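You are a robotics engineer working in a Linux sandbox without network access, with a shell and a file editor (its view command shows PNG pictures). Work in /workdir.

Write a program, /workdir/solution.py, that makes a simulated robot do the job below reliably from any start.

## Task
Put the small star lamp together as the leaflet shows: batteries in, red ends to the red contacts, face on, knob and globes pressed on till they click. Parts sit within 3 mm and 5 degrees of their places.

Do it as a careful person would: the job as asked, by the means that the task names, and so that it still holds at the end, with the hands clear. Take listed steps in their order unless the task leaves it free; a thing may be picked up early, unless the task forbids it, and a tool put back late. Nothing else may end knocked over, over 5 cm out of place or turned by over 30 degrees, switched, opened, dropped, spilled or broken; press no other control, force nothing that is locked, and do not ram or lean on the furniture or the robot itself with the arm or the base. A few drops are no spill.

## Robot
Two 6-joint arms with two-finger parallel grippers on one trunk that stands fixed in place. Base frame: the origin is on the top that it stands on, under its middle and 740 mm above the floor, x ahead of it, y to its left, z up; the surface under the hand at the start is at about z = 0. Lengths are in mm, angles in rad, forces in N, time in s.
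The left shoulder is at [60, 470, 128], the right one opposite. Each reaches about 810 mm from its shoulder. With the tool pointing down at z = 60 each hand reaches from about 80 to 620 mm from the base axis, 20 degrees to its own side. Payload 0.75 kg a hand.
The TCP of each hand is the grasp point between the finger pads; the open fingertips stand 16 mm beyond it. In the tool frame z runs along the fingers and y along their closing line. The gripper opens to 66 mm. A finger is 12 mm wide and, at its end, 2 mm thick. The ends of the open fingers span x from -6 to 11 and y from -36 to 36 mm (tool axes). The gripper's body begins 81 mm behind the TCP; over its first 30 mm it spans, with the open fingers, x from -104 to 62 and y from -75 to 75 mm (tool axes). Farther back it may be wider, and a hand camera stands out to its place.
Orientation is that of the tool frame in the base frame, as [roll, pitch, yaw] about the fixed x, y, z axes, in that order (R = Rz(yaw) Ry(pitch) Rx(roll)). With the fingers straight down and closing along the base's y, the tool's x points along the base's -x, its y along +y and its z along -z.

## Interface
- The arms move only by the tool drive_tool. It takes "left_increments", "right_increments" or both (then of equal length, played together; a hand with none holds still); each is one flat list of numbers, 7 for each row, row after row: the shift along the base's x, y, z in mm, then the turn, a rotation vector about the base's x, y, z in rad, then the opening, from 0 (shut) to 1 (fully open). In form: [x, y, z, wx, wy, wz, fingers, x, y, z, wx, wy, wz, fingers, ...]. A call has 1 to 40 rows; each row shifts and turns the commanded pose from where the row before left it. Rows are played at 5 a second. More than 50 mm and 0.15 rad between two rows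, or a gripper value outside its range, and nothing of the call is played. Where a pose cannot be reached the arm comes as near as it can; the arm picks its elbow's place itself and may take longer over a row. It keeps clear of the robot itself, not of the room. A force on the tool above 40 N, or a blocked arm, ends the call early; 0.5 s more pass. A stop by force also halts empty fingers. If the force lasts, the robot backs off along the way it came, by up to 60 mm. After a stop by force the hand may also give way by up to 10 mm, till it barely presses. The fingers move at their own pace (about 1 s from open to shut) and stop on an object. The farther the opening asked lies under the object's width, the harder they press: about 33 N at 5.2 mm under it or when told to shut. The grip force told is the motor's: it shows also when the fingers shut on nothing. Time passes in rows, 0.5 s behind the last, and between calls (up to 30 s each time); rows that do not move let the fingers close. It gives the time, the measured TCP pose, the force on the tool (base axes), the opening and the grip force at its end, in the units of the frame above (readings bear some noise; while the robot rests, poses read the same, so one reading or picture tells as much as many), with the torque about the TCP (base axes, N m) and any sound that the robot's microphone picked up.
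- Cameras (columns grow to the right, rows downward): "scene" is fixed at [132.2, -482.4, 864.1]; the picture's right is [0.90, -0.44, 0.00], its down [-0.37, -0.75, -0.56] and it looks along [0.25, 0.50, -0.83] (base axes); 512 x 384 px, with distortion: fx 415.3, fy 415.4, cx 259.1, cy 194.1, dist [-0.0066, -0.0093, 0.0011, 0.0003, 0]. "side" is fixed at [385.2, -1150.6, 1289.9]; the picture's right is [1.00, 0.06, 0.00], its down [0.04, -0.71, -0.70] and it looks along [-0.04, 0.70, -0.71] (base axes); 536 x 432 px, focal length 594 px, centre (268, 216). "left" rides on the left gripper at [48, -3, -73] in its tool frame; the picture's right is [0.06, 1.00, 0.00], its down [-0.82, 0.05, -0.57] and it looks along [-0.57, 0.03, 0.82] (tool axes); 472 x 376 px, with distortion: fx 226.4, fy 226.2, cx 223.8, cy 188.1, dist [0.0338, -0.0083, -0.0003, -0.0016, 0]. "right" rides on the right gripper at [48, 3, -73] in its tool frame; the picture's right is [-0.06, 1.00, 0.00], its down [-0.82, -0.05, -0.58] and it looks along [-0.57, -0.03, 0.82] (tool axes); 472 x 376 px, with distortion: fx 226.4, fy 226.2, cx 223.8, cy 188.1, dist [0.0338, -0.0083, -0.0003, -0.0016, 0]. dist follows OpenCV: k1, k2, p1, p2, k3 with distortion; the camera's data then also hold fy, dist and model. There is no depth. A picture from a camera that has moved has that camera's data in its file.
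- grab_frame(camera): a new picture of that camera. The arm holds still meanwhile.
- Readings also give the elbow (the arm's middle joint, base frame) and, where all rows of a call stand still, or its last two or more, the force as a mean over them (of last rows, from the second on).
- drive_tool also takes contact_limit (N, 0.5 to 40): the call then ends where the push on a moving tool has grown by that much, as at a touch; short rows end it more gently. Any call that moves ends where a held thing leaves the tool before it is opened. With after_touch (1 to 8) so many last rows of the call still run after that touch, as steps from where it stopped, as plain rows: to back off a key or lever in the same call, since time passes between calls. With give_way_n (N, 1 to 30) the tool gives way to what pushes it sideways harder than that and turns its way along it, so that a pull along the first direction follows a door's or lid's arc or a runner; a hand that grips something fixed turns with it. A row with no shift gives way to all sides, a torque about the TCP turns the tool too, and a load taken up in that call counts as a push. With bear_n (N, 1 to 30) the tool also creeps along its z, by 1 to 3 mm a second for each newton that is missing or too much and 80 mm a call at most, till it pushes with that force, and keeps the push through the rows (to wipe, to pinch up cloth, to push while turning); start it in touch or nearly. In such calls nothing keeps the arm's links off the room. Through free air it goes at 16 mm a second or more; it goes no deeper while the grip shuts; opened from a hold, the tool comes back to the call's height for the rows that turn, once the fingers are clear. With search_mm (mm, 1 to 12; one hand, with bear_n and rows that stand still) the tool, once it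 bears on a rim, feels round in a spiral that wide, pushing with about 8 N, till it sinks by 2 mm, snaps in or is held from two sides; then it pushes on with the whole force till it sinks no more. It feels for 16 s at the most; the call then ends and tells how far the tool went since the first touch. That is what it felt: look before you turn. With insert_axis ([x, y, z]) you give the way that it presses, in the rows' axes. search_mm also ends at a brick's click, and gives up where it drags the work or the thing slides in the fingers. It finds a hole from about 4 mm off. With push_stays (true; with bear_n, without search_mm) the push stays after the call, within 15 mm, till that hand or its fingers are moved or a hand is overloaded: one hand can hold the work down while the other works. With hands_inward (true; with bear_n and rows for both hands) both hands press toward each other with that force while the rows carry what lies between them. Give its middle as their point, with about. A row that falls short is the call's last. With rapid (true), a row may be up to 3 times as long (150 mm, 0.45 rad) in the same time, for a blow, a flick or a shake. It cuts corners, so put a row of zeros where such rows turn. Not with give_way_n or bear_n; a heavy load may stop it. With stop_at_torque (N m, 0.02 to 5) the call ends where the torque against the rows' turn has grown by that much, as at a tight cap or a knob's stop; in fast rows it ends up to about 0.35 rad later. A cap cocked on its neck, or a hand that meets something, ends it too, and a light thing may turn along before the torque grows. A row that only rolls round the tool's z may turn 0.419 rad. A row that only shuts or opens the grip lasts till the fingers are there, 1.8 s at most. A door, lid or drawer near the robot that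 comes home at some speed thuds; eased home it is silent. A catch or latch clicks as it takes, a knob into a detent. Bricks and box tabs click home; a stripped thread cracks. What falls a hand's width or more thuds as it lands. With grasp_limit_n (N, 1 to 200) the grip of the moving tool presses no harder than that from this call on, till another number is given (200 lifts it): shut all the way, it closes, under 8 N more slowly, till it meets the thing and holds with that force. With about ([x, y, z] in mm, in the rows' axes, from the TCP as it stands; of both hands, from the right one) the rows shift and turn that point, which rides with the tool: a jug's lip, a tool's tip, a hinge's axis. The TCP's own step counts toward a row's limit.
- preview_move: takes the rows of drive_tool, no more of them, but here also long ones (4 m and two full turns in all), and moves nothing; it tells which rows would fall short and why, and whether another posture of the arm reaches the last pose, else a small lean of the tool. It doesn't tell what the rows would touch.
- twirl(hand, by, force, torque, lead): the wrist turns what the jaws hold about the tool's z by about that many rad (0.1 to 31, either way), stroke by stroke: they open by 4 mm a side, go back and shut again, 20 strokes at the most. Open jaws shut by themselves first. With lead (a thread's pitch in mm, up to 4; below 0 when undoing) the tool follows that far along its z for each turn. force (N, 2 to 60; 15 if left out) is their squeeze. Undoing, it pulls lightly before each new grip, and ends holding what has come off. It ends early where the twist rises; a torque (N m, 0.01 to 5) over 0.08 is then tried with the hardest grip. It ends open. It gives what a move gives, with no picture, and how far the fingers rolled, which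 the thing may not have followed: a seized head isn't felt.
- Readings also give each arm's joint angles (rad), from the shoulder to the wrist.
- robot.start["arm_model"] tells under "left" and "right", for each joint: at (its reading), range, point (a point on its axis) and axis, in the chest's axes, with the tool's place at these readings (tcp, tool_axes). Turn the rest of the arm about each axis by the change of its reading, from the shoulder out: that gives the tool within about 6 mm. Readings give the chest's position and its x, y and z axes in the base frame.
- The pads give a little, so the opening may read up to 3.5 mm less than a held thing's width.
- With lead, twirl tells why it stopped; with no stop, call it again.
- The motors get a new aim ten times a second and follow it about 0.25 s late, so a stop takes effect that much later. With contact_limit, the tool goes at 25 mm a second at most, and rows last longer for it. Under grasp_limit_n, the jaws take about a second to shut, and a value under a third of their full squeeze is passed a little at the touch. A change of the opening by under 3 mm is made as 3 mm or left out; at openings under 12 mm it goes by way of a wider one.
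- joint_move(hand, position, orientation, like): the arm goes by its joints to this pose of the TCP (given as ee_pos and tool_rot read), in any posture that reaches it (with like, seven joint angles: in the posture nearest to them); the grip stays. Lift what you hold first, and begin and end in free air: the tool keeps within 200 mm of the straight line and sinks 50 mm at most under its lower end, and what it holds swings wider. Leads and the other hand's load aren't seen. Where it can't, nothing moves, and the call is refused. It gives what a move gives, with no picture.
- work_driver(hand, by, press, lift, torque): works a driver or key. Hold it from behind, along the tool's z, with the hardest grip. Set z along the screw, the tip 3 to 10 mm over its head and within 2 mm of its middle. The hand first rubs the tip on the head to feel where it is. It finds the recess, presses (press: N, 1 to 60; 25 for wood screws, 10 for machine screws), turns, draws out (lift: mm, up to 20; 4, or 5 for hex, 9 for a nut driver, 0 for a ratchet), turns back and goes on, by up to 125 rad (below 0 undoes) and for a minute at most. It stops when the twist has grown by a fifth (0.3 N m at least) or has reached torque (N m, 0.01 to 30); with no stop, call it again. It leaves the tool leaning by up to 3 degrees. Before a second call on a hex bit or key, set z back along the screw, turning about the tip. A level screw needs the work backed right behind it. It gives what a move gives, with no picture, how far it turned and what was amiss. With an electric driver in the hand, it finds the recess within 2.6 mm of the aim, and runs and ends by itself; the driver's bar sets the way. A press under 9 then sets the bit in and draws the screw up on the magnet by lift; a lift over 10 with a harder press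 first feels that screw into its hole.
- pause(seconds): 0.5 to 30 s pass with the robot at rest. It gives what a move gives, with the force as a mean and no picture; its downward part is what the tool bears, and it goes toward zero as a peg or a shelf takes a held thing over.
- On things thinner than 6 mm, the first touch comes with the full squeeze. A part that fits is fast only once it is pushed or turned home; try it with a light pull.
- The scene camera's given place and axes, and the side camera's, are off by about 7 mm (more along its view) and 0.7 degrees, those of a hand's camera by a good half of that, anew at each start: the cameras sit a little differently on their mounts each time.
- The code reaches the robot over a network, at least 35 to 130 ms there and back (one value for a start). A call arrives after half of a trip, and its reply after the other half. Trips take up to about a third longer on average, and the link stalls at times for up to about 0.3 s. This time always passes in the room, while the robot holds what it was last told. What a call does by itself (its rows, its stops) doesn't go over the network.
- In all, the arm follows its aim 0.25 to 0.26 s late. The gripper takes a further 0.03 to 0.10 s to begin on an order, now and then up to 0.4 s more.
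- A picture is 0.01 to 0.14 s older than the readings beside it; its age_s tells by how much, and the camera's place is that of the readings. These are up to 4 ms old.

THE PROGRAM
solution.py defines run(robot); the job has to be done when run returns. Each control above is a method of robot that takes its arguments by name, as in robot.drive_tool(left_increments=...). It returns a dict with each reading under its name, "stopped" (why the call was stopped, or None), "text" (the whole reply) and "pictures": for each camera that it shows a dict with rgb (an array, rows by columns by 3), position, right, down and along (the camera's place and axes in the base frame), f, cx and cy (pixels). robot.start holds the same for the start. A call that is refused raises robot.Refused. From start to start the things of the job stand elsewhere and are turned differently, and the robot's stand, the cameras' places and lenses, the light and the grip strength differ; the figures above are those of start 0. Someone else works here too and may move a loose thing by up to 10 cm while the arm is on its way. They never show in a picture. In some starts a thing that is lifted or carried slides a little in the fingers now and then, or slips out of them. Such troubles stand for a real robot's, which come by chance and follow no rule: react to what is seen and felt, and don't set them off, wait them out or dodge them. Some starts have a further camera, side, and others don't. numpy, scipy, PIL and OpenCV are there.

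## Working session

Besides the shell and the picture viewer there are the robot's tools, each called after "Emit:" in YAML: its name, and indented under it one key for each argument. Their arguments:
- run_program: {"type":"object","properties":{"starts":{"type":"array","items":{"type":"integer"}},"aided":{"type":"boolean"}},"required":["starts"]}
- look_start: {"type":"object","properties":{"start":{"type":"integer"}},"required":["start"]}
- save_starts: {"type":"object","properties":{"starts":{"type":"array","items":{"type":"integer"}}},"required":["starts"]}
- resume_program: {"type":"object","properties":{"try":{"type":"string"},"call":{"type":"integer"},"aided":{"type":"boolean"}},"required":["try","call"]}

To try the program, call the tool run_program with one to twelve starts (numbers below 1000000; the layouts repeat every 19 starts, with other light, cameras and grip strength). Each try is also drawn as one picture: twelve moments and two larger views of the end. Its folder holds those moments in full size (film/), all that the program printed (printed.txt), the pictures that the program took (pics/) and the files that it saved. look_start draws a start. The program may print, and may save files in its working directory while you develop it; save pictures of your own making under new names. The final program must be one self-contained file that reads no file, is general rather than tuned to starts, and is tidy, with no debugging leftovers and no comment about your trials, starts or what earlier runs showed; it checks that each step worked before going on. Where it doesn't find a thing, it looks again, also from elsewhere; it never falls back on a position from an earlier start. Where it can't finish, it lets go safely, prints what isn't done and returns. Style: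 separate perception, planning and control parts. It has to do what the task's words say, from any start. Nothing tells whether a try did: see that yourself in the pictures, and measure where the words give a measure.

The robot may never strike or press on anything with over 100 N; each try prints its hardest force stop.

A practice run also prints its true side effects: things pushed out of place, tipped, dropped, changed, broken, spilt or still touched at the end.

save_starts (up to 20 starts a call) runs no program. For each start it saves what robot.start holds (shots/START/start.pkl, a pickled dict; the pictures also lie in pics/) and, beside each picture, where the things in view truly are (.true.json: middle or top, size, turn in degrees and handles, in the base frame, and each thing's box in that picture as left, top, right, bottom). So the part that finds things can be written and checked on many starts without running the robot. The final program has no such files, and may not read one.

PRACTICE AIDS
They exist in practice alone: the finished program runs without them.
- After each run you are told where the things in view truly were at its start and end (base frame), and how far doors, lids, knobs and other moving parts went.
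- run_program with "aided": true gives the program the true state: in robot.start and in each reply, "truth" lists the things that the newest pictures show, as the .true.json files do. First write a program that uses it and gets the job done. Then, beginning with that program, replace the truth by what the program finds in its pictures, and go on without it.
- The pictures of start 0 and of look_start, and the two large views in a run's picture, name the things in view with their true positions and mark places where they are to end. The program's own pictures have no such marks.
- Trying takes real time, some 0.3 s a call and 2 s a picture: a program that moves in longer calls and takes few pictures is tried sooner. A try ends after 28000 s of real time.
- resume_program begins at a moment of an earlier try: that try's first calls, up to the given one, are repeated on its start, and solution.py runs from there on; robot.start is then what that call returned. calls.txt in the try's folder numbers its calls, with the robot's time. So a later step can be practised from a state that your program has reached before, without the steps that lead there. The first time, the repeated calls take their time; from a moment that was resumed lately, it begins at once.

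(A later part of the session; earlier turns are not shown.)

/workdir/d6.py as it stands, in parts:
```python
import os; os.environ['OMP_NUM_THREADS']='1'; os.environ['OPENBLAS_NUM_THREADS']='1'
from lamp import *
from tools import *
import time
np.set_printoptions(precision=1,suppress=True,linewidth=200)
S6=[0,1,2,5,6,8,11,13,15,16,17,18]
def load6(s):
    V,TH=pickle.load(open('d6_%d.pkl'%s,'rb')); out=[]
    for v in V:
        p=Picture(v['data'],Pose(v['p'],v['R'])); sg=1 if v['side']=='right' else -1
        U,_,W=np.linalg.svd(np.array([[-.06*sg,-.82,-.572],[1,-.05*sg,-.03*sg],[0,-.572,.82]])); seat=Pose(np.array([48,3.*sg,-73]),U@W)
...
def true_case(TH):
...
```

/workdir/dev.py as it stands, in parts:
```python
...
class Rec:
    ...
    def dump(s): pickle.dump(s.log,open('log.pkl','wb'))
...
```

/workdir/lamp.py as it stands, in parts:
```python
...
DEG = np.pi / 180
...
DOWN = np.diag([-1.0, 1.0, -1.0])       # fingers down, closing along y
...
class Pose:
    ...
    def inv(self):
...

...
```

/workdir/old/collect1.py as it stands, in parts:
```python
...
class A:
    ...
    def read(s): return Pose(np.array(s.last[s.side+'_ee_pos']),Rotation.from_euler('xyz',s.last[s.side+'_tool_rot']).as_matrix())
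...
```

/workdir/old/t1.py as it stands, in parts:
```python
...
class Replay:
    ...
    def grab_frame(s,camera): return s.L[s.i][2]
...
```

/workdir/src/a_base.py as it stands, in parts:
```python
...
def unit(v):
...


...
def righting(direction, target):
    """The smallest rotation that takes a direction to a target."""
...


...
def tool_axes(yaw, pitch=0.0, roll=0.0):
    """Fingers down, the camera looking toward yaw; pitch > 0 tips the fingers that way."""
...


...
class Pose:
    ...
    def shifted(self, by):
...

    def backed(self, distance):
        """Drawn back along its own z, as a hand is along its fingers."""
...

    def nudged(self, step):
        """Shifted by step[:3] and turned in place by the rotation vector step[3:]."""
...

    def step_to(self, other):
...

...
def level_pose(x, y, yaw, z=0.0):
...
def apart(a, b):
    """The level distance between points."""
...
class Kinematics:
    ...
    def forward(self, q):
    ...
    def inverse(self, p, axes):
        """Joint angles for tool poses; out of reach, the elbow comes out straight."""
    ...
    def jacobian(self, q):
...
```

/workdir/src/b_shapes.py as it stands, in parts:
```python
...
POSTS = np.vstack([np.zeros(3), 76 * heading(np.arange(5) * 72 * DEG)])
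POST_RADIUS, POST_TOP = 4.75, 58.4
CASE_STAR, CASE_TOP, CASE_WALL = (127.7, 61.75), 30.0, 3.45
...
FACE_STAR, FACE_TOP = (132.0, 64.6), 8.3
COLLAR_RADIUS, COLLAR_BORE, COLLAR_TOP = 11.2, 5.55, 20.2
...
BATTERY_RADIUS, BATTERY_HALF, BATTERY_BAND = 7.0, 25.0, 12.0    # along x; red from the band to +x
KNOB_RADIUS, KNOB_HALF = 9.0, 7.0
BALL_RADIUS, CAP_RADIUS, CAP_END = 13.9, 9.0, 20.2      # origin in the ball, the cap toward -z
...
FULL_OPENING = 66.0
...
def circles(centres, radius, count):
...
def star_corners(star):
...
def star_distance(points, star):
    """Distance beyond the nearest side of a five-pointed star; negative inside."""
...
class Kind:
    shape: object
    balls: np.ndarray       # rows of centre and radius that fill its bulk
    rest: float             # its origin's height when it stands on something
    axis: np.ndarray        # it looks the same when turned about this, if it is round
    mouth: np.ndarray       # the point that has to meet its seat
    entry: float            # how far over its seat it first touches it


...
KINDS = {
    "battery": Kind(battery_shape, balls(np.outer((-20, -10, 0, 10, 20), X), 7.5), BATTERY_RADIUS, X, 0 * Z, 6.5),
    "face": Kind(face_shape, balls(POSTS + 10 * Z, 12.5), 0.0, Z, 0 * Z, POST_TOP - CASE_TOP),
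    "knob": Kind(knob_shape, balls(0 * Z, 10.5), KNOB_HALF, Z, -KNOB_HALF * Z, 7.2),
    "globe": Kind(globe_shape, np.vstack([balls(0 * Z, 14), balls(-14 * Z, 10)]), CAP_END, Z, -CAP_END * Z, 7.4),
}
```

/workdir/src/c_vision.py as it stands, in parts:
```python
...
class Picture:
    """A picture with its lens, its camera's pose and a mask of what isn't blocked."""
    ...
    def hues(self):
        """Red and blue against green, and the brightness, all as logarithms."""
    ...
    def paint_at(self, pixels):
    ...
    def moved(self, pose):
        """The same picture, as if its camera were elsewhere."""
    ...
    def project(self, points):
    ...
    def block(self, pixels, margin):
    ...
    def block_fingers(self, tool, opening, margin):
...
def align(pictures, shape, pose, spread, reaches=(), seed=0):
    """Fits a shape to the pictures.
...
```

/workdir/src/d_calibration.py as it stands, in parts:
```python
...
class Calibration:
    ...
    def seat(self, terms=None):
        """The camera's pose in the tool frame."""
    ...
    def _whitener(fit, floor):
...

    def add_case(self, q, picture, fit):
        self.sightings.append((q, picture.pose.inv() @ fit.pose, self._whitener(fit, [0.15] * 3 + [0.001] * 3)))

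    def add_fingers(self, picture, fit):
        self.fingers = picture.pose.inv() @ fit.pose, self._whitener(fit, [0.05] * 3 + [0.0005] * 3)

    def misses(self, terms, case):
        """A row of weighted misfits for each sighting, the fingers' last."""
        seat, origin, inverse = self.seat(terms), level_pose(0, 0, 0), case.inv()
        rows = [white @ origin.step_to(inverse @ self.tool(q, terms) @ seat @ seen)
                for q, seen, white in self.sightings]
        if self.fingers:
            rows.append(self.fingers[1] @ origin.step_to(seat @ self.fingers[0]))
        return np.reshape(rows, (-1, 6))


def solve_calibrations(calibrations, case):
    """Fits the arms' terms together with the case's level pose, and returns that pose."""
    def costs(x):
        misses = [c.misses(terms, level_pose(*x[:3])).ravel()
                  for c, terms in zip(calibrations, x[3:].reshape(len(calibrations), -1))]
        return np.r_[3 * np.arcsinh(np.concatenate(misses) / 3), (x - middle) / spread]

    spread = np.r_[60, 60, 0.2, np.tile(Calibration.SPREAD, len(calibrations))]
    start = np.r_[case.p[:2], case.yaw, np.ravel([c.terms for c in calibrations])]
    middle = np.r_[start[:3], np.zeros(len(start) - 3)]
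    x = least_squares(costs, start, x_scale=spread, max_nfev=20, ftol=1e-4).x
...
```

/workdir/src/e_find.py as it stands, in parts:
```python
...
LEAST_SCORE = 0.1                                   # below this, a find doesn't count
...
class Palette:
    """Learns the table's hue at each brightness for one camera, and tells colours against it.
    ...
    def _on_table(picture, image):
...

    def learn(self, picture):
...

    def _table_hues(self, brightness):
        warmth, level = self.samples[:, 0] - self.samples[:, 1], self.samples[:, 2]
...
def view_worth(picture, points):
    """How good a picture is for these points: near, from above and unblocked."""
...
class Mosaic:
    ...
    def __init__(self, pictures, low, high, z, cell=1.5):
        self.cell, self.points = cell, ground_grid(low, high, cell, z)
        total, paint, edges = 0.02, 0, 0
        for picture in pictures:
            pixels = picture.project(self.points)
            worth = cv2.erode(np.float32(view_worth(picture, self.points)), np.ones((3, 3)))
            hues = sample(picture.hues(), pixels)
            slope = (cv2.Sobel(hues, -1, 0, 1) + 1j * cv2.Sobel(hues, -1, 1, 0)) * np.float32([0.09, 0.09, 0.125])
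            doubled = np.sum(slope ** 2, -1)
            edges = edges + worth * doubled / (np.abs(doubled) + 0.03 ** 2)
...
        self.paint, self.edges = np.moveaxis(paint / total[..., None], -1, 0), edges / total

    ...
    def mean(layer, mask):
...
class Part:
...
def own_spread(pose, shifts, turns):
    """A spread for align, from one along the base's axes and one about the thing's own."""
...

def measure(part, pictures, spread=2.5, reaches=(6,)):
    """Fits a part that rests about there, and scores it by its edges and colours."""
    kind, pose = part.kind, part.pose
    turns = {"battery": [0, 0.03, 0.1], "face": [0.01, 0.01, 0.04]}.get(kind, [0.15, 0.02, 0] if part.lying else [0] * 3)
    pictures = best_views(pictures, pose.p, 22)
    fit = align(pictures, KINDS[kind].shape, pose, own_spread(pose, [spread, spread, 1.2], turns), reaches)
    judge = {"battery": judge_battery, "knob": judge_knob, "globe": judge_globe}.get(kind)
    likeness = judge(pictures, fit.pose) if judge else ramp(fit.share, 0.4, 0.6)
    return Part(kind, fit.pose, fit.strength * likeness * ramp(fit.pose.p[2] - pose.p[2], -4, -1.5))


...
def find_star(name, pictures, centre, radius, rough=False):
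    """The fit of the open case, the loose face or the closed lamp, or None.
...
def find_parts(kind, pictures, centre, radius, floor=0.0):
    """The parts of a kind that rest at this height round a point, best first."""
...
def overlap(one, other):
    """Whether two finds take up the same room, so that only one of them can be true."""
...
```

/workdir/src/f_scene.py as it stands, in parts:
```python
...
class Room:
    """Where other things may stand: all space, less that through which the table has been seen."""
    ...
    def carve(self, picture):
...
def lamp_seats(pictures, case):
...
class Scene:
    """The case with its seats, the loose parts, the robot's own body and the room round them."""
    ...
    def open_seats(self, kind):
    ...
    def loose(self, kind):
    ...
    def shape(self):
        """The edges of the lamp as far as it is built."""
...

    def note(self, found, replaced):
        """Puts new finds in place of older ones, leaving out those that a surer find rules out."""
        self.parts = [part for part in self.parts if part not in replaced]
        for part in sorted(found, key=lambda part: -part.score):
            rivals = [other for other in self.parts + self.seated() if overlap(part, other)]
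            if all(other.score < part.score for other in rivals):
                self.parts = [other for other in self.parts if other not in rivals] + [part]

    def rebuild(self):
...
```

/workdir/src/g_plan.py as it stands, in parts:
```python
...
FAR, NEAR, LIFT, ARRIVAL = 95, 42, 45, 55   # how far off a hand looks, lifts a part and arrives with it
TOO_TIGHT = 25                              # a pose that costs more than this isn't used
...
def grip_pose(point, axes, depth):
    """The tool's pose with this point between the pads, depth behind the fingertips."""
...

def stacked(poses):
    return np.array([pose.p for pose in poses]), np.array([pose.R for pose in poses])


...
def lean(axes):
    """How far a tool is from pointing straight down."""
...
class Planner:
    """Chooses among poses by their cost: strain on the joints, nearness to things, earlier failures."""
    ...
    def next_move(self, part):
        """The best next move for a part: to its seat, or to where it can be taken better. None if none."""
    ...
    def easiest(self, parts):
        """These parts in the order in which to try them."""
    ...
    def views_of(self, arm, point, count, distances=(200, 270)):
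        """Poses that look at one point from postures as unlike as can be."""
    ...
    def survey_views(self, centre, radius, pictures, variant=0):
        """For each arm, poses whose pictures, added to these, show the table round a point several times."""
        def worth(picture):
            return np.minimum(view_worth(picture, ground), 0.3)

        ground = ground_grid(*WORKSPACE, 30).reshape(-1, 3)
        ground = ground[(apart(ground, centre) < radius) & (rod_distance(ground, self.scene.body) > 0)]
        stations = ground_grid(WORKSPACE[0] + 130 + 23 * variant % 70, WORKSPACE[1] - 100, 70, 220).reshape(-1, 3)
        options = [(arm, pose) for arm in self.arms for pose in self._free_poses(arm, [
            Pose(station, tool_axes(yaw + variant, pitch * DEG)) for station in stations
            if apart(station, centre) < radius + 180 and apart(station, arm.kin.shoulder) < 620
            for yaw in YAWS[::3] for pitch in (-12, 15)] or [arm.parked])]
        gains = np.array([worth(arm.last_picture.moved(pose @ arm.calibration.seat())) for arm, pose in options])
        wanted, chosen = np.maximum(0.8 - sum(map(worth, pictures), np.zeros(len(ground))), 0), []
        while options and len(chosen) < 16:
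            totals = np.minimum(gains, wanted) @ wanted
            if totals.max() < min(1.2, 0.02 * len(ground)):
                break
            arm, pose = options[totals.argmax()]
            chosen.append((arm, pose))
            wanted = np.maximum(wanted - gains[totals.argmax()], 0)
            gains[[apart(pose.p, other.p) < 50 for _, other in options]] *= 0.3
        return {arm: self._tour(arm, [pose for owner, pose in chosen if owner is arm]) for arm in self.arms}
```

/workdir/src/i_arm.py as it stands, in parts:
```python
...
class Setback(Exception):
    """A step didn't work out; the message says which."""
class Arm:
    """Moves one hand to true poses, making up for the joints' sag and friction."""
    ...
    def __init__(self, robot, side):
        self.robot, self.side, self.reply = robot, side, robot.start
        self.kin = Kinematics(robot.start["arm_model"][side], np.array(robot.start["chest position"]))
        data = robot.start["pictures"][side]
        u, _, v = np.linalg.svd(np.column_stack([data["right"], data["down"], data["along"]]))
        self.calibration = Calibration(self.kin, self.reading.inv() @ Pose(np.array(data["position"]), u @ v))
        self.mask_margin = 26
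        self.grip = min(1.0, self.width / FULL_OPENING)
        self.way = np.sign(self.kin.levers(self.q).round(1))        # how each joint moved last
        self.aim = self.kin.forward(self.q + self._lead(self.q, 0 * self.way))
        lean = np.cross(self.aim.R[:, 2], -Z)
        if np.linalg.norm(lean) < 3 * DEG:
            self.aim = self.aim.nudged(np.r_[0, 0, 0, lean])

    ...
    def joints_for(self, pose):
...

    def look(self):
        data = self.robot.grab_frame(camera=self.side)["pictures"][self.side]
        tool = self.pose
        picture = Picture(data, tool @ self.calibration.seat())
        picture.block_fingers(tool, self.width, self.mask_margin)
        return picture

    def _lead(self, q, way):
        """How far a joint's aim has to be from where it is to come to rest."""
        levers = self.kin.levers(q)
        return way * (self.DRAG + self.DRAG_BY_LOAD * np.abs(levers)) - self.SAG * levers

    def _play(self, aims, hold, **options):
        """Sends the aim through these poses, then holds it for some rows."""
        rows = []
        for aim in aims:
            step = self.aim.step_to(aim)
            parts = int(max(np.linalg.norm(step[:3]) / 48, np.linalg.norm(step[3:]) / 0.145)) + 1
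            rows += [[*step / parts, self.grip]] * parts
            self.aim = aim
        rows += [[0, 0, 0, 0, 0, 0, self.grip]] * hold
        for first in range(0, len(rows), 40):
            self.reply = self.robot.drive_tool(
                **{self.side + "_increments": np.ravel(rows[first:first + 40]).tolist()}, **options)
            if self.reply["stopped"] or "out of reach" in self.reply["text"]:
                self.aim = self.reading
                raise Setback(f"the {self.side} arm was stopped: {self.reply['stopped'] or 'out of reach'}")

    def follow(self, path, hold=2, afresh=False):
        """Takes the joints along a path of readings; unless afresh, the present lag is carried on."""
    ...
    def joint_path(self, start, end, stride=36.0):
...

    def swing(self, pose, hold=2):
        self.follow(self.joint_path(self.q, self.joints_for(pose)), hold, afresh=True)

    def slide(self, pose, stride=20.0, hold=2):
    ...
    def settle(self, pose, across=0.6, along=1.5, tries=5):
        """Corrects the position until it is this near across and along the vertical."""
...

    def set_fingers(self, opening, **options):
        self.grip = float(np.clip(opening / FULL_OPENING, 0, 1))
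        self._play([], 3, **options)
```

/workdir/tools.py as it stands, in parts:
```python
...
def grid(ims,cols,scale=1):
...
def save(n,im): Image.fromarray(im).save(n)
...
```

```bash
cd /workdir && python3 - <<'E'
s=open('src/i_arm.py').read()
s=s.replace('''        self.mask_margin = 26
''','''        self.palette, self.last_picture, self.mask_margin = Palette(), None, 26
        self.parked = Pose(self.kin.shoulder * [1, 0.92, 0] + [270, 0, 245], DOWN)
        self.snapped = False        # whether a click has been heard since this was cleared
''')
a=s.index('    def look(self):'); b=s.index('    def _lead(')
s=s[:a]+'''    def look(self):
        picture = Picture(self.robot.grab_frame(camera=self.side)["pictures"][self.side], None, self.q)
        self.palette.learn(picture := self.placed(picture))
        picture.block_fingers(self.pose, self.width, self.mask_margin)
        self.palette.paint(picture)
        self.last_picture = picture
        return picture

    def placed(self, picture):
        """One of this hand's pictures, with the camera where the calibration now has it."""
        return picture.moved(self.calibration.tool(picture.joints) @ self.calibration.seat())

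'''+s[b:]
s=s.replace('''        picture = Picture(self.robot.grab_frame(camera=self.side)["pictures"][self.side], None, self.q)
        self.palette.learn(picture := self.placed(picture))
        picture.block_fingers(self.pose, self.width, self.mask_margin)
''','''        data = self.robot.grab_frame(camera=self.side)["pictures"][self.side]
        picture = Picture(data, self.pose @ self.calibration.seat(), self.q)
        picture.block_fingers(self.pose, self.width, self.mask_margin)
        self.palette.learn(picture)
''')
s=s.replace('''            if self.reply["stopped"] or "out of reach" in self.reply["text"]:
                self.aim = self.reading
                raise Setback(f"the {self.side} arm was stopped: {self.reply['stopped'] or 'out of reach'}")
''','''            self.snapped |= any(sound in str(self.reply.get("heard")) for sound in ("snap", "click"))
            if self.reply["stopped"] or "out of reach" in self.reply["text"]:
                self.aim = self.kin.forward(self.q + self._lead(self.q, 0 * self.way))
                raise Setback(f"the {self.side} arm was stopped: {self.reply['stopped'] or 'out of reach'}")

    def can_reach(self, poses):
        """Whether the robot itself finds that the hand can go through these poses."""
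        joints = [self.q] + [self.joints_for(pose) for pose in poses]
        aims = [self.aim] + [self.kin.forward(a + share * (b - a)) for a, b in zip(joints, joints[1:])
                             for share in (0.25, 0.5, 0.75, 1)]
        rows = [[*a.step_to(b), self.grip] for a, b in zip(aims, aims[1:])]
        reply = self.robot.preview_move(**{self.side + "_increments": np.ravel(rows).tolist()})
        return "every row is in reach" in reply["text"]
''')
s=s.replace('''    def set_fingers(self, opening, **options):
        self.grip = float(np.clip(opening / FULL_OPENING, 0, 1))
        self._play([], 3, **options)
''','''    def set_fingers(self, opening):
        grip = float(np.clip(opening / FULL_OPENING, 0, 1))
        if grip != self.grip:
            self.grip = grip
            self._play([], 3)

    def press(self, home, trial):
        """Presses straight down, harder and harder, until a click or until it is clear that none will come.

        home is the height that the tool should reach; trial is the force, in N, that should get it nearly there.
        """
        aim = self.kin.inverse(self.aim.p, self.aim.R)
        give = self.kin.jacobian(self.q)[:3].T @ -Z / self.STIFFNESS
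        for force in (7, 15, 20, 25, 30, 35, 40, 45):
            self._play([self.kin.forward(aim + force * give)], 3)
            if self.snapped or self.force[2] > 31 or (force >= trial and self.pose.p[2] > home + 4.5):
                break
        above = self.pose.p[2] - home
        self._play([self.kin.forward(aim + 3 * give)], 2)
        return above
''')
s=s.replace("def _play(self, aims, hold, **options):","def _play(self, aims, hold):").replace('''            self.reply = self.robot.drive_tool(
                **{self.side + "_increments": np.ravel(rows[first:first + 40]).tolist()}, **options)''','''            self.reply = self.robot.drive_tool(**{self.side + "_increments": np.ravel(rows[first:first + 40]).tolist()})''')
s=s.replace('''    def swing(self, pose, hold=2):
        self.follow(self.joint_path(self.q, self.joints_for(pose)), hold, afresh=True)
''','''    def swing(self, q, hold=2):
        self.follow(self.joint_path(self.q, q), hold, afresh=True)
''')
open('src/i_arm.py','w').write(s)

s=open('src/e_find.py').read()
s=s.replace('''    def learn(self, picture):
        self.samples = np.vstack([self.samples, self._on_table(picture, picture.hues())])
''','''    def learn(self, picture):
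        if len(self.samples) < 80000:
            self.samples = np.vstack([self.samples, self._on_table(picture, picture.hues())])
''')
s=s.replace('''        total, paint, edges = 0.02, 0, 0
        for picture in pictures:
            pixels = picture.project(self.points)
            worth = cv2.erode(np.float32(view_worth(picture, self.points)), np.ones((3, 3)))
''','''        size = self.points.shape[:2]
        total, paint, edges = np.full(size, 0.02), np.zeros((*size, 6), np.float32), np.zeros(size, np.complex64)
        for picture in pictures:
            rows, columns = np.nonzero(view_worth(picture, self.points[::8, ::8]) > 0.04)
            if len(rows) == 0:
                continue
            window = tuple(slice(max(8 * line.min() - 8, 0), 8 * line.max() + 8) for line in (rows, columns))
            pixels = picture.project(self.points[window])
            worth = cv2.erode(np.float32(view_worth(picture, self.points[window])), np.ones((3, 3)))
''')
s=s.replace('''            edges = edges + worth * doubled / (np.abs(doubled) + 0.03 ** 2)
            paint, total = paint + worth[..., None] * picture.paint_at(pixels), total + worth
''','''            edges[window] += worth * doubled / (np.abs(doubled) + 0.03 ** 2)
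            paint[window] += worth[..., None] * picture.paint_at(pixels)
            total[window] += worth
''')
s=s.replace('''def measure(part, pictures, spread=2.5, reaches=(6,)):''','''def measure(part, pictures, spread=(2.5, 2.5, 1.2), reaches=(6,)):''').replace("own_spread(pose, [spread, spread, 1.2], turns)","own_spread(pose, spread, turns)")
s+='''

def track(part, picture):
    """What a close picture shows of this kind of part near its place: itself, or None, and the others."""
    found = [measure(part, [picture], (4, 4, 0.3), (14, 8, 5))]
    if part.kind != "face" or found[0].score < LEAST_SCORE:
        found += find_parts(part.kind, [picture], part.pose.p, 110, part.floor)
    same = [other for other in found if overlap(other, part) and other.score > LEAST_SCORE]
    best = max(same, key=lambda other: other.score * (1.25 if other is found[0] else 1), default=None)
    return best, [other for other in found[1:] if other not in same]


def without_load(picture, kind, pose):
    """The picture with a held part masked out."""
    picture = picture.moved(picture.pose)
    picture.free = picture.free.copy()
    if kind == "face":
        corners = star_corners(FACE_STAR)
        pieces = [np.vstack([corners[[k - 1, k, k + 1]], -corners[k] / 4]) for k in range(0, 10, 2)]
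        pieces = [np.vstack([piece, piece + FACE_TOP * Z]) for piece in pieces]
        pieces += [circles([post + 8 * Z, post + COLLAR_TOP * Z], COLLAR_RADIUS, 10)[0] for post in POSTS]
    else:
        pieces = [np.vstack([ball[:3] + ball[3] * unit(list(itertools.product((-1, 0, 1), repeat=3)))
                             for ball in KINDS[kind].balls])]
    for piece in pieces:
        picture.block(picture.project(pose(piece)), 5)
    return picture


def in_hand(picture, tool, kind, held, loose):
    """Fits a held part. Unless loose, it is taken to be at the height and attitude that it was taken at."""
    turns = {"battery": [0, 0.08, 0.08], "face": [0.04, 0.04, 0.04]}.get(kind, [0.12, 0.12, 0])
    spread = own_spread(tool @ held, [2.5] * 3, turns) if loose else own_spread(
        tool @ held, [1.5, 1.5, 0.15], np.multiply(turns, kind in ("battery", "face")))
    fit = max((align([picture], KINDS[kind].shape, tool @ held, spread, reaches) for reaches in ((), (6,), (18, 10, 5))),
              key=lambda fit: fit.strength)
    return tool.inv() @ fit.pose, fit.share
'''
open('src/e_find.py','w').write(s)

s=open('src/b_shapes.py').read()
a=s.index("    mouth: np.ndarray"); b=s.index("    entry: float")
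s=s[:a]+s[b:]
s=s.replace("X, 0 * Z, 6.5)","X, 6.5)").replace("Z, 0 * Z, POST_TOP","Z, POST_TOP").replace("Z, -KNOB_HALF * Z, 7.2","Z, 7.2").replace("Z, -CAP_END * Z, 7.4","Z, 7.4")
open('src/b_shapes.py','w').write(s)

s=open('src/g_plan.py').read()
s=s.replace('''def stacked(poses):''','''def tool_for(kind, held, goal, axes):
    """The tool's pose, turned no more than needed from these axes, that brings a held part to its goal."""
    if kind == "face":
        return goal @ held.inv()
    axes = righting(axes @ held.R @ KINDS[kind].axis, goal.R @ KINDS[kind].axis) @ axes
    return Pose(goal.p - axes @ held.p, axes)


def stacked(poses):''')
s=s.replace("WORKSPACE[1] - 100, 70, 220)","WORKSPACE[1] - 100, 70, 232)")
open('src/g_plan.py','w').write(s)
E
cat > src/j_job.py <<'E'


# ======================================================================
# Control: the job
# ======================================================================

@dataclass
class Load:
    """A part in a hand."""
    part: Part          # as it lay before
    grip: Grip
    held: Pose          # in the tool frame
    seen: Pose          # the same as one picture tells it, with that picture's bias


class Job:
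    ORDER = ("battery", "face", "knob", "globe")
    WORK_RADIUS = 450       # round the case; what lies farther off belongs to other work

    def __init__(self, robot):
        self.arms = [Arm(robot, side) for side in ("right", "left")]
        self.scene = Scene([arm.kin.shoulder for arm in self.arms])
        self.planner = Planner(self.scene, self.arms)
        self.load = None
        self.clues = []         # places near which something has gone missing
        self.lamp_lost = False
        self.surveys = 0

    # ---- getting about

    def go(self, arm, pose):
        load = (self.load.part, self.load.held) if self.load and self.load.grip.arm is arm else ()
        route = self.planner.route(arm, pose, *load)
        if route is None:
            raise Setback(f"the {arm.side} hand has no clear way")
        for q in route:
            arm.swing(q, 3 if q is route[-1] else 0)

    def park(self, arm):
        if np.linalg.norm(arm.pose.p - arm.parked.p) > 40:
            self.go(arm, arm.parked)

    def travel(self, arm, pose):
        for other in self.arms:
            if other is not arm:
                self.park(other)
        self.go(arm, pose)

    def look_from(self, arm, pose):
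        self.travel(arm, pose)
        return arm.look()

    # ---- getting to know the scene

    def seek_case(self):
        """Looks about until one hand sees the case; returns that arm."""
        for x, y, yaw in ((300, 60, 0), (270, -10, 45), (300, 130, -30), (190, 100, 30), (380, 200, 60), (300, 300, 0)):
            for arm in self.arms:
                side = np.sign(arm.kin.shoulder[1])
                picture = self.look_from(arm, Pose(np.array([x, side * y, 232]), tool_axes(-side * yaw * DEG, 5 * DEG)))
                fit = find_star("case", [picture], picture.pose.p, 300, rough=True)
                if fit:
                    arm.calibration.add_case(picture, fit)
                    self.scene.case = solve_calibrations([arm.calibration], fit.pose)
                    return arm
        raise Setback("the case wasn't found")

    def calibrate(self):
        """Learns from views of the case where each hand and camera truly is; returns those views."""
        scene, done, pictures = self.scene, [], {}
        for arm in self.arms:
            arm.calibration.sightings.clear()
        first = self.seek_case()
        scene.rebuild()
        for arm in sorted(self.arms, key=lambda arm: arm is not first):
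            calibration = arm.calibration
            done.append(calibration)
            pictures[arm] = []
            for pose in self.planner.views_of(arm, scene.case.p + 25 * Z, 9):
                picture = self.look_from(arm, pose)
                pictures[arm].append(picture)
                fit = sight_case(picture, scene.case, len(calibration.sightings) < 2)
                if fit.share > 0.55:
                    calibration.add_case(picture, fit)
                    scene.case = solve_calibrations(done, scene.case)
            if len(calibration.sightings) < 7:
                raise Setback("the case wasn't seen well enough")
            calibration.add_fingers(pictures[arm])
            scene.case = solve_calibrations(done, scene.case)
            if calibration.misfit(scene.case) > 2.5:
                raise Setback("the views of the case don't agree")
            arm.mask_margin = 4
        pictures = [arm.placed(picture) for arm in pictures for picture in pictures[arm]]
        scene.seats = lamp_seats(pictures, scene.case)
        return pictures

    def survey(self, centre, radius, pictures=()):
        """Looks over the table round a point, and notes the lamp and the loose parts as they lie now."""
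        scene, pictures = self.scene, list(pictures)
        for picture in pictures:
            scene.room.carve(picture)
        scene.rebuild()
        views = self.planner.survey_views(centre, radius, pictures, self.surveys)
        for arm in sorted(views, key=lambda arm: -np.linalg.norm(arm.pose.p - arm.parked.p)):
            for pose in views[arm]:
                pictures.append(self.look_from(arm, pose))
                scene.room.carve(pictures[-1])
        self.surveys += 1
        if self.lamp_lost:
            fit = find_star("lamp" if scene.closed else "case", pictures, centre, radius)
            if fit:
                scene.case, self.lamp_lost = level_pose(*fit.pose.p[:2], fit.pose.yaw), False
        scene.note(scene.find_loose(pictures, centre, radius),
                   [part for part in scene.parts if apart(part.pose.p, centre) < radius - 15])
        scene.rebuild()

    def follow_lamp(self, pictures, least=0.42):
        """Corrects the lamp's place by close pictures, as it slides a little with each push."""
        scene = self.scene
        fit = max((align(pictures, scene.shape(), scene.case, [3, 3, 0.3, 0.002, 0.002, 0.02], reaches)
                   for reaches in ((4,), (12, 6))), key=lambda fit: fit.share)
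        if fit.count > 40 and fit.share < least:
            self.lamp_lost = True
            raise Setback("the lamp isn't where it was")
        if fit.count > 40:
            scene.case = level_pose(*fit.pose.p[:2], fit.pose.yaw)

    def follow_load(self, picture):
        """Notes how the held part has slid in the fingers, if it has."""
        load = self.load
        seen, share = in_hand(picture, load.grip.arm.pose, load.part.kind, load.seen, loose=True)
        step = load.seen.step_to(seen)
        turned = np.linalg.norm(step[3:]) > (0.7 if load.part.kind == "face" else 4) * DEG
        if share > 0.35 and (turned or np.linalg.norm(step[:3]) > 0.8):
            step[3:] *= turned
            load.held, load.seen = load.held.nudged(step), load.seen.nudged(step)

    # ---- taking and leaving parts

    def confirm(self, part, picture):
        """Checks that a part lies as noted; if it doesn't, notes what is there instead."""
        seen, others = track(part, picture)
        axis = X if part.kind == "face" else KINDS[part.kind].axis
        if seen and apart(seen.pose.p, part.pose.p) < 7 and (seen.pose.R @ axis) @ (part.pose.R @ axis) > 0.96:
            return seen
        self.scene.note([seen] if seen else [other for other in others if other.score > 2 * LEAST_SCORE], [part])
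        if not seen:
            self.clues.append(part.pose.p)
        raise Setback(f"a {part.kind} doesn't lie as it did")

    def pick(self, part, grip):
        arm, tool = grip.arm, grip.tool
        arm.grip = grip.opening / FULL_OPENING
        seen = self.confirm(part, self.look_from(arm, tool.backed(FAR)))
        for back in (NEAR, 16, 0):
            tool, part.pose = seen.pose @ part.pose.inv() @ tool, seen.pose
            arm.slide(tool.backed(back))
            if back:
                picture = arm.look()
                seen = measure(part, [picture], (2, 2, 0.15), (8, 4))
                if seen.score < LEAST_SCORE:
                    seen = self.confirm(part, picture)
        arm.settle(tool, along=0.7)
        arm.set_fingers(0)
        if abs(arm.width - grip.width) > 3:
            self.planner.shunned.append((tool, 4))
            arm.set_fingers(grip.opening)
            raise Setback(f"the fingers missed a {part.kind}")
        picture = arm.look()
        held = arm.pose.inv() @ tool @ grip.held
        held = held.shifted(-held.p[1] * Y)
        fitted, share = in_hand(picture, arm.pose, part.kind, held, loose=False)
        held = fitted if share > 0.5 else held
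        self.load = Load(part, grip, held, in_hand(picture, arm.pose, part.kind, held, loose=True)[0])
        self.scene.parts.remove(part)
        arm.slide(arm.pose.shifted(LIFT * Z), hold=0)

    def aim_for(self, goal):
        """The tool's pose that brings the held part to a goal."""
        load = self.load
        return tool_for(load.part.kind, load.held, goal, goal.R @ load.grip.held.R.T)

    def let_go(self, opening, back=NEAR):
        arm = self.load.grip.arm
        self.load = None
        arm.set_fingers(opening)
        arm.slide(arm.pose.backed(back))

    def set_down(self, goal):
        part, grip = self.load.part, self.load.grip
        self.follow_load(self.look_from(grip.arm, self.aim_for(goal).shifted(LIFT * Z)))
        tool = self.aim_for(goal)
        grip.arm.slide(tool.shifted(12 * Z))
        grip.arm.slide(tool.shifted(1.5 * Z), stride=5)
        grip.arm.settle(tool.shifted(1.0 * Z), across=3, along=0.7)
        left = grip.arm.pose @ self.load.held
        self.scene.parts.append(Part(part.kind, goal.shifted((left.p - goal.p) * [1, 1, 0])))
        self.let_go(grip.opening)

    # ---- putting parts into their seats

    def line_up(self, own, heights, offset):
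        """Brings the held part over its seat, own in the case's frame; returns the tool's pose at home."""
        arm, kind = self.load.grip.arm, self.load.part.kind
        for height in heights:
            arm.slide(self.aim_for(self.scene.case @ own).shifted(height * Z))
            picture = arm.look()
            self.follow_load(picture)
            self.follow_lamp([without_load(picture, kind, arm.pose @ self.load.held)])
            if lean(self.aim_for(self.scene.case @ own).R @ self.load.grip.held.R @ (self.scene.case @ own).R.T @ DOWN) > 0.25:
                raise Setback(f"a {kind} has turned in the fingers")
        tool = self.aim_for(self.scene.case @ own).shifted(offset)
        hover = tool.shifted((KINDS[kind].entry + 4.5) * Z)
        arm.slide(hover)
        arm.settle(hover)
        return tool

    def press_on_top(self, arm, seat, axes):
        """Presses a part home with the fingertips; tells whether it clicked."""
        opening, top = {"battery": (24, BATTERY_RADIUS), "knob": (8, KNOB_HALF), "globe": (10, 13)}[seat.kind]
        tool = grip_pose(self.scene.case(seat.pose.p + top * Z), axes, 0)
        arm.set_fingers(opening)
        arm.slide(tool.shifted(13 * Z))
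        arm.settle(tool.shifted(13 * Z))
        arm.slide(tool.shifted((7 if seat.kind == "battery" else 3) * Z), stride=4)
        arm.press(tool.p[2], 30)
        arm.slide(arm.pose.shifted(NEAR * Z))
        return arm.snapped

    def seat_battery(self, seat, tool):
        """Lays the battery on its holder's clips, lets go, and presses it in from above."""
        arm, rest = self.load.grip.arm, KINDS["battery"].entry
        arm.slide(tool.shifted((rest - 1) * Z), stride=3)
        arm.settle(tool.shifted((rest - 1) * Z), across=1.2, along=1.5, tries=2)
        self.let_go(60, 30)
        expected = Part("battery", (self.scene.case @ seat.pose).shifted(rest * Z))
        seen = measure(expected, [arm.look()], (2, 2, 1.2), (8, 4))
        if seen.score < LEAST_SCORE or apart(seen.pose.p, expected.pose.p) > 5 or not (
                arm.snapped or self.press_on_top(arm, seat, tool.R)):
            self.clues.append(expected.pose.p)
            raise Setback("a battery didn't go into its holder")
        return True

    def seat_face(self, seat, tool):
        arm = self.load.grip.arm
        for height in (21, 10, -2):
            arm.slide(tool.shifted(height * Z), stride=4)
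            if arm.pose.p[2] > tool.p[2] + height + 5:
                break
        if arm.pose.p[2] < tool.p[2] + 12 and arm.pose.p[2] > tool.p[2] + 1.5:
            arm.press(tool.p[2], 15)
        if arm.pose.p[2] > tool.p[2] + 2:
            return False
        self.let_go(self.load.grip.opening)
        return True

    def seat_on_post(self, seat, tool):
        """Presses a knob or a globe on with the grip that it is held in."""
        arm = self.load.grip.arm
        arm.slide(tool.shifted(3 * Z), stride=2.5)
        if arm.press(tool.p[2], 15) > 4.5 and not arm.snapped:
            return False
        self.let_go(self.load.grip.opening)
        if not arm.snapped and not self.press_on_top(arm, seat, tool.R):
            print(f"a {seat.kind} is down on its post, but no click was heard")
        return True

    def insert(self, seat, goal):
        arm, own = self.load.grip.arm, self.scene.case.inv() @ goal
        finish = {"battery": self.seat_battery, "face": self.seat_face}.get(seat.kind, self.seat_on_post)
        heights = [max(ARRIVAL, KINDS[seat.kind].entry + 30), KINDS[seat.kind].entry + 16]
        self.travel(arm, self.aim_for(goal).shifted(heights[0] * Z))
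        for attempt, offset in enumerate((0 * X, 0 * X, X, -X, Y, -Y)):
            tool = self.line_up(own, heights[attempt > 0:], 2 * offset)
            arm.snapped = False
            if finish(seat, tool):
                seat.filled = True
                return
        self.planner.shunned.append((tool, 4))
        raise Setback(f"a {seat.kind} wouldn't go on")

    def inspect(self, arm, pose):
        """Looks at the lamp, and takes a seat to be open again if its part isn't there."""
        self.travel(arm, pose.shifted(110 * Z))
        self.follow_lamp([arm.look()])

    # ---- the whole

    def choose(self, kind):
        """The next move for a part of this kind, after looking for whatever is missing."""
        scene = self.scene
        if self.lamp_lost:
            self.survey(scene.case.p, 230)
        while self.clues:
            clue = self.clues.pop()
            if sum(part.score > 2 * LEAST_SCORE for part in scene.loose(kind)) < len(scene.open_seats(kind)):
                self.survey(clue, 190)
        if not scene.loose(kind) or self.lamp_lost:
            self.survey(scene.case.p, self.WORK_RADIUS + 30 * min(self.surveys, 5))
        if self.lamp_lost:
            raise Setback("the lamp wasn't found")
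        for part in self.planner.easiest(scene.loose(kind)):
            for _ in range(4):
                move = self.planner.next_move(part)
                if move is None:
                    break
                if self.is_playable(move):
                    return move
        raise Setback(f"no {kind} was found that can be taken")

    def is_playable(self, move):
        """Asks the robot about a move's poses; one that it can't take is shunned from now on."""
        arm = move.grip.arm
        for other in self.arms:
            if other is not arm:
                self.park(other)
        for tool in (move.grip.tool, move.goal @ move.grip.held.inv()):
            if not arm.can_reach([tool.backed(NEAR), tool]):
                self.planner.shunned.append((tool, TOO_TIGHT))
                return False
        return True

    def make(self, move):
        if move.seat and move.part.kind == "face":
            self.inspect(move.grip.arm, move.goal @ move.grip.held.inv())
            move.goal = self.scene.case @ move.seat.pose
        self.pick(move.part, move.grip)
        if move.seat:
            self.insert(move.seat, move.goal)
        else:
            self.set_down(move.goal)

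    def recover(self):
        """After a setback: puts back what a hand still holds, and draws the hands away from things."""
        load = self.load
        if load and abs(load.grip.arm.width - load.grip.width) < 4:
            try:
                load.grip.arm.slide(load.grip.arm.pose.shifted(30 * Z))
                self.set_down(load.part.pose)
            except Setback as setback:
                print(setback)
        if self.load:
            self.clues.append(load.grip.arm.pose.p)
            load.grip.arm.grip, self.load = load.grip.opening / FULL_OPENING, None
        for arm in self.arms:
            try:
                if arm.pose.p[2] < 90:
                    arm.slide(arm.pose.backed(30))
            except Setback as setback:
                print(setback)

    def persist(self, step, is_done, tries):
        """Repeats a step, recovering from setbacks, until its end is reached or the tries are used up."""
        for _ in range(tries):
            if not is_done():
                try:
                    step()
                except Setback as setback:
                    print(setback)
                    self.recover()
        return is_done()

    def get_to_know(self):
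        pictures = self.calibrate()
        self.survey(self.scene.case.p, self.WORK_RADIUS, pictures)

    def run(self):
        scene = self.scene
        if self.persist(self.get_to_know, lambda: self.surveys > 0, 4):
            for kind in self.ORDER:
                if not self.persist(lambda: self.make(self.choose(kind)), lambda: not scene.open_seats(kind),
                                    8 + 5 * len(scene.open_seats(kind))) and kind in ("battery", "face"):
                    break
        for arm in self.arms:
            self.persist(lambda: (arm.set_fingers(FULL_OPENING), self.park(arm)),
                         lambda: arm.grip == 1 and np.linalg.norm(arm.pose.p - arm.parked.p) <= 40, 3)
        missing = [seat.kind for seat in scene.seats if not seat.filled] if scene.seats else self.ORDER
        print("not done: " + ", ".join(missing) if missing else "the lamp is together")


def run(robot):
    Job(robot).run()
E
python3 - <<'E'
s=open('/workdir/src/d_calibration.py').read()
s=s.replace('''    def add_case(self, q, picture, fit):
        self.sightings.append((q, picture.pose.inv() @ fit.pose, self._whitener(fit, [0.15] * 3 + [0.001] * 3)))

    def add_fingers(self, picture, fit):
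        self.fingers''','''    def add_case(self, picture, fit):
        self.sightings.append((picture.joints, picture.pose.inv() @ fit.pose,
                               self._whitener(fit, [0.15] * 3 + [0.001] * 3)))

    def add_fingers(self, pictures):
        """Finds the open fingers in the median of pictures with unlike backgrounds."""
        picture = Picture(dict(pictures[0].data, rgb=np.median([p.rgb for p in pictures], 0)), self.seat())
        fit = align([picture], finger_shape, level_pose(0, 0, 0), [2, 2, 2, 0.01, 0.01, 0.02], (8, 4))
        if fit.share < 0.6:
            fit = max((align([picture], finger_shape, level_pose(0, 0, 0), [4, 4, 4, 0.015, 0.015, 0.03],
                             (20, 10, 5), seed) for seed in range(5)), key=lambda other: other.share)
        self.fingers''')
s=s.replace('''        return np.reshape(rows, (-1, 6))
''','''        return np.reshape(rows, (-1, 6))

    def misfit(self, case):
        """How badly the worst sighting agrees with the others; about 1 when all is well."""
        return np.sqrt(np.square(self.misses(self.terms, case)).mean(1)).max()


def sight_case(picture, case, wide):
    """Fits the case in a picture whose camera is known only roughly, or, if wide, hardly at all."""
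    spread = np.array([15, 15, 12, 0.06, 0.06, 0.06]) * (1 if wide else 0.4)
    return max((align([picture], case_shape, case, spread, (24, 14, 8, 4)[not wide:], seed) for seed in range(3)),
               key=lambda fit: fit.share)
''')
open('/workdir/src/d_calibration.py','w').write(s)
s=open('/workdir/src/f_scene.py').read()
s=s.replace('''    def note(self, found, replaced):''','''    def find_loose(self, pictures, centre, radius):
        """The parts, of the kinds still wanted, that the pictures show on the table or on the lamp."""
        def on_lamp(part):
            return star_distance(self.case.inv()(part.pose.p), CASE_STAR) < 0

        found = []
        for kind in {seat.kind for seat in self.seats if not seat.filled}:
            found += [part for part in find_parts(kind, pictures, centre, radius) if not on_lamp(part)]
            if kind != "face" and apart(centre, self.case.p) < radius + 100:
                for floor in [CASE_TOP + FACE_TOP] if self.closed else [4, 16] * (kind == "battery"):
                    found += filter(on_lamp, find_parts(kind, pictures, self.case.p, 115, floor))
        return found

    def note(self, found, replaced):''')
open('/workdir/src/f_scene.py','w').write(s)
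E
python3 build.py && python3 -c "import lamp" && cat > a3.py <<'E'
from d6 import *
import sys
class FakeRobot:
    def __init__(s,n): s.start=load(n)
KN={'battery':'battery','dimmer knob':'knob','lamp globe':'globe'}
def setup(s):
    P,TH=load6(s); job=Job(FakeRobot(s)); sc=job.scene; sc.case=true_case(TH); sc.seats=lamp_seats(P,sc.case)
    for a in job.arms: a.last_picture=[p for p in P if p.side==a.side][0]
    t0=time.time()
    for p in P: sc.room.carve(p)
    t1=time.time(); sc.note(sc.find_loose(P,sc.case.p,450),[]); t2=time.time(); sc.rebuild()
    print(s,'carve %.1f find %.1f build %.1f'%(t1-t0,t2-t1,time.time()-t2),*['%s%.2f'%(p.kind[0],p.score)+('' if min(apart(t['centre'],p.pose.p) for t in TH if KN.get(t['name'])==p.kind or 'plate' in t['name'])<15 else '@%d,%d,%d'%tuple(p.pose.p)) for p in sc.parts])
    return job,P,TH
def room_image(sc,TH=()):
    H=(sc.room.field<0).sum(2)*10
    a=cv2.applyColorMap(np.clip(H*.88,0,255).astype(np.uint8),cv2.COLORMAP_TURBO)[::-1,::-1,::-1]; a=cv2.resize(np.ascontiguousarray(a),None,fx=4,fy=4,interpolation=0)
    for c,r in [(t['centre'],9 if 'tin' in t['name'] else 2) for t in TH]:
        i,j=(np.array(H.shape)-.5-(np.array(c[:2])-Room.LOW[:2])/10)*4; cv2.circle(a,(int(j),int(i)),r,(255,255,255),1)
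    return a
if __name__=='__main__':
    ims=[]
    for s in S6:
        job,P,TH=setup(s); ims.append(room_image(job.scene,TH))
        for a in job.arms: a.robot=None; a.last_picture=None
        pickle.dump((job,TH),open('job_%d.pkl'%s,'wb'))
    save('v/a.png',grid(ims,3))
E
python3 a3.py
```

```text
0 carve 0.5 find 13.1 build 0.1 f0.63 g0.62 g0.54 g0.54 g0.53 g0.41 b0.41 k0.36 g0.35 b0.29 g0.10@303,220,20
1 carve 0.6 find 14.1 build 0.1 g0.60 f0.59 b0.57 g0.55 g0.54 g0.52 g0.50 g0.50 b0.42 k0.28 g0.12@86,316,12
2 carve 0.6 find 16.2 build 0.1 f0.60 g0.54 g0.48 b0.46 g0.45 g0.44 g0.43 k0.41 b0.39 g0.32 g0.19@-56,-203,13 g0.17@-39,-89,13 g0.17@271,330,12 g0.16@81,-205,13 g0.13@94,209,12
5 carve 0.6 find 15.8 build 0.1 f0.65 g0.56 g0.52 g0.49 g0.45 b0.42 g0.36 b0.35 g0.30 k0.30 g0.21@639,183,19
6 carve 0.5 find 15.7 build 0.1 f0.65 g0.61 g0.56 g0.55 g0.46 g0.46 b0.43 b0.42 g0.41 k0.30 g0.14@393,221,14 g0.13@270,328,14 g0.13@148,211,13 g0.11@111,210,12
8 carve 0.5 find 16.5 build 0.1 f0.63 g0.49 g0.47 g0.46 g0.45 g0.42 b0.37 b0.34 g0.28 k0.20 g0.11@193,210,19
11 carve 0.6 find 16.1 build 0.1 f0.67 g0.56 g0.54 g0.53 g0.44 b0.38 g0.37 b0.36 k0.36 g0.20
13 carve 0.5 find 13.5 build 0.1 f0.63 g0.58 b0.58 g0.57 b0.57 g0.54 g0.52 g0.39 g0.39 k0.27 g0.11@215,308,20
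15 carve 0.4 find 14.1 build 0.1 g0.53 f0.52 g0.51 b0.48 g0.48 g0.46 g0.36 g0.31 k0.31 b0.21
16 carve 0.4 find 11.9 build 0.1 g0.63 g0.62 f0.56 g0.54 g0.50 g0.49 g0.46 b0.43 b0.39 k0.35
17 carve 0.4 find 11.5 build 0.1 f0.63 g0.57 g0.56 g0.56 b0.52 g0.45 b0.42 k0.37 g0.28 g0.13@66,375,14 g0.12@251,437,14 g0.11@211,324,13 g0.11@180,424,13
18 carve 0.4 find 11.5 build 0.1 g0.58 f0.54 g0.52 g0.44 g0.43 g0.42 b0.38 g0.37 b0.37 k0.33
```

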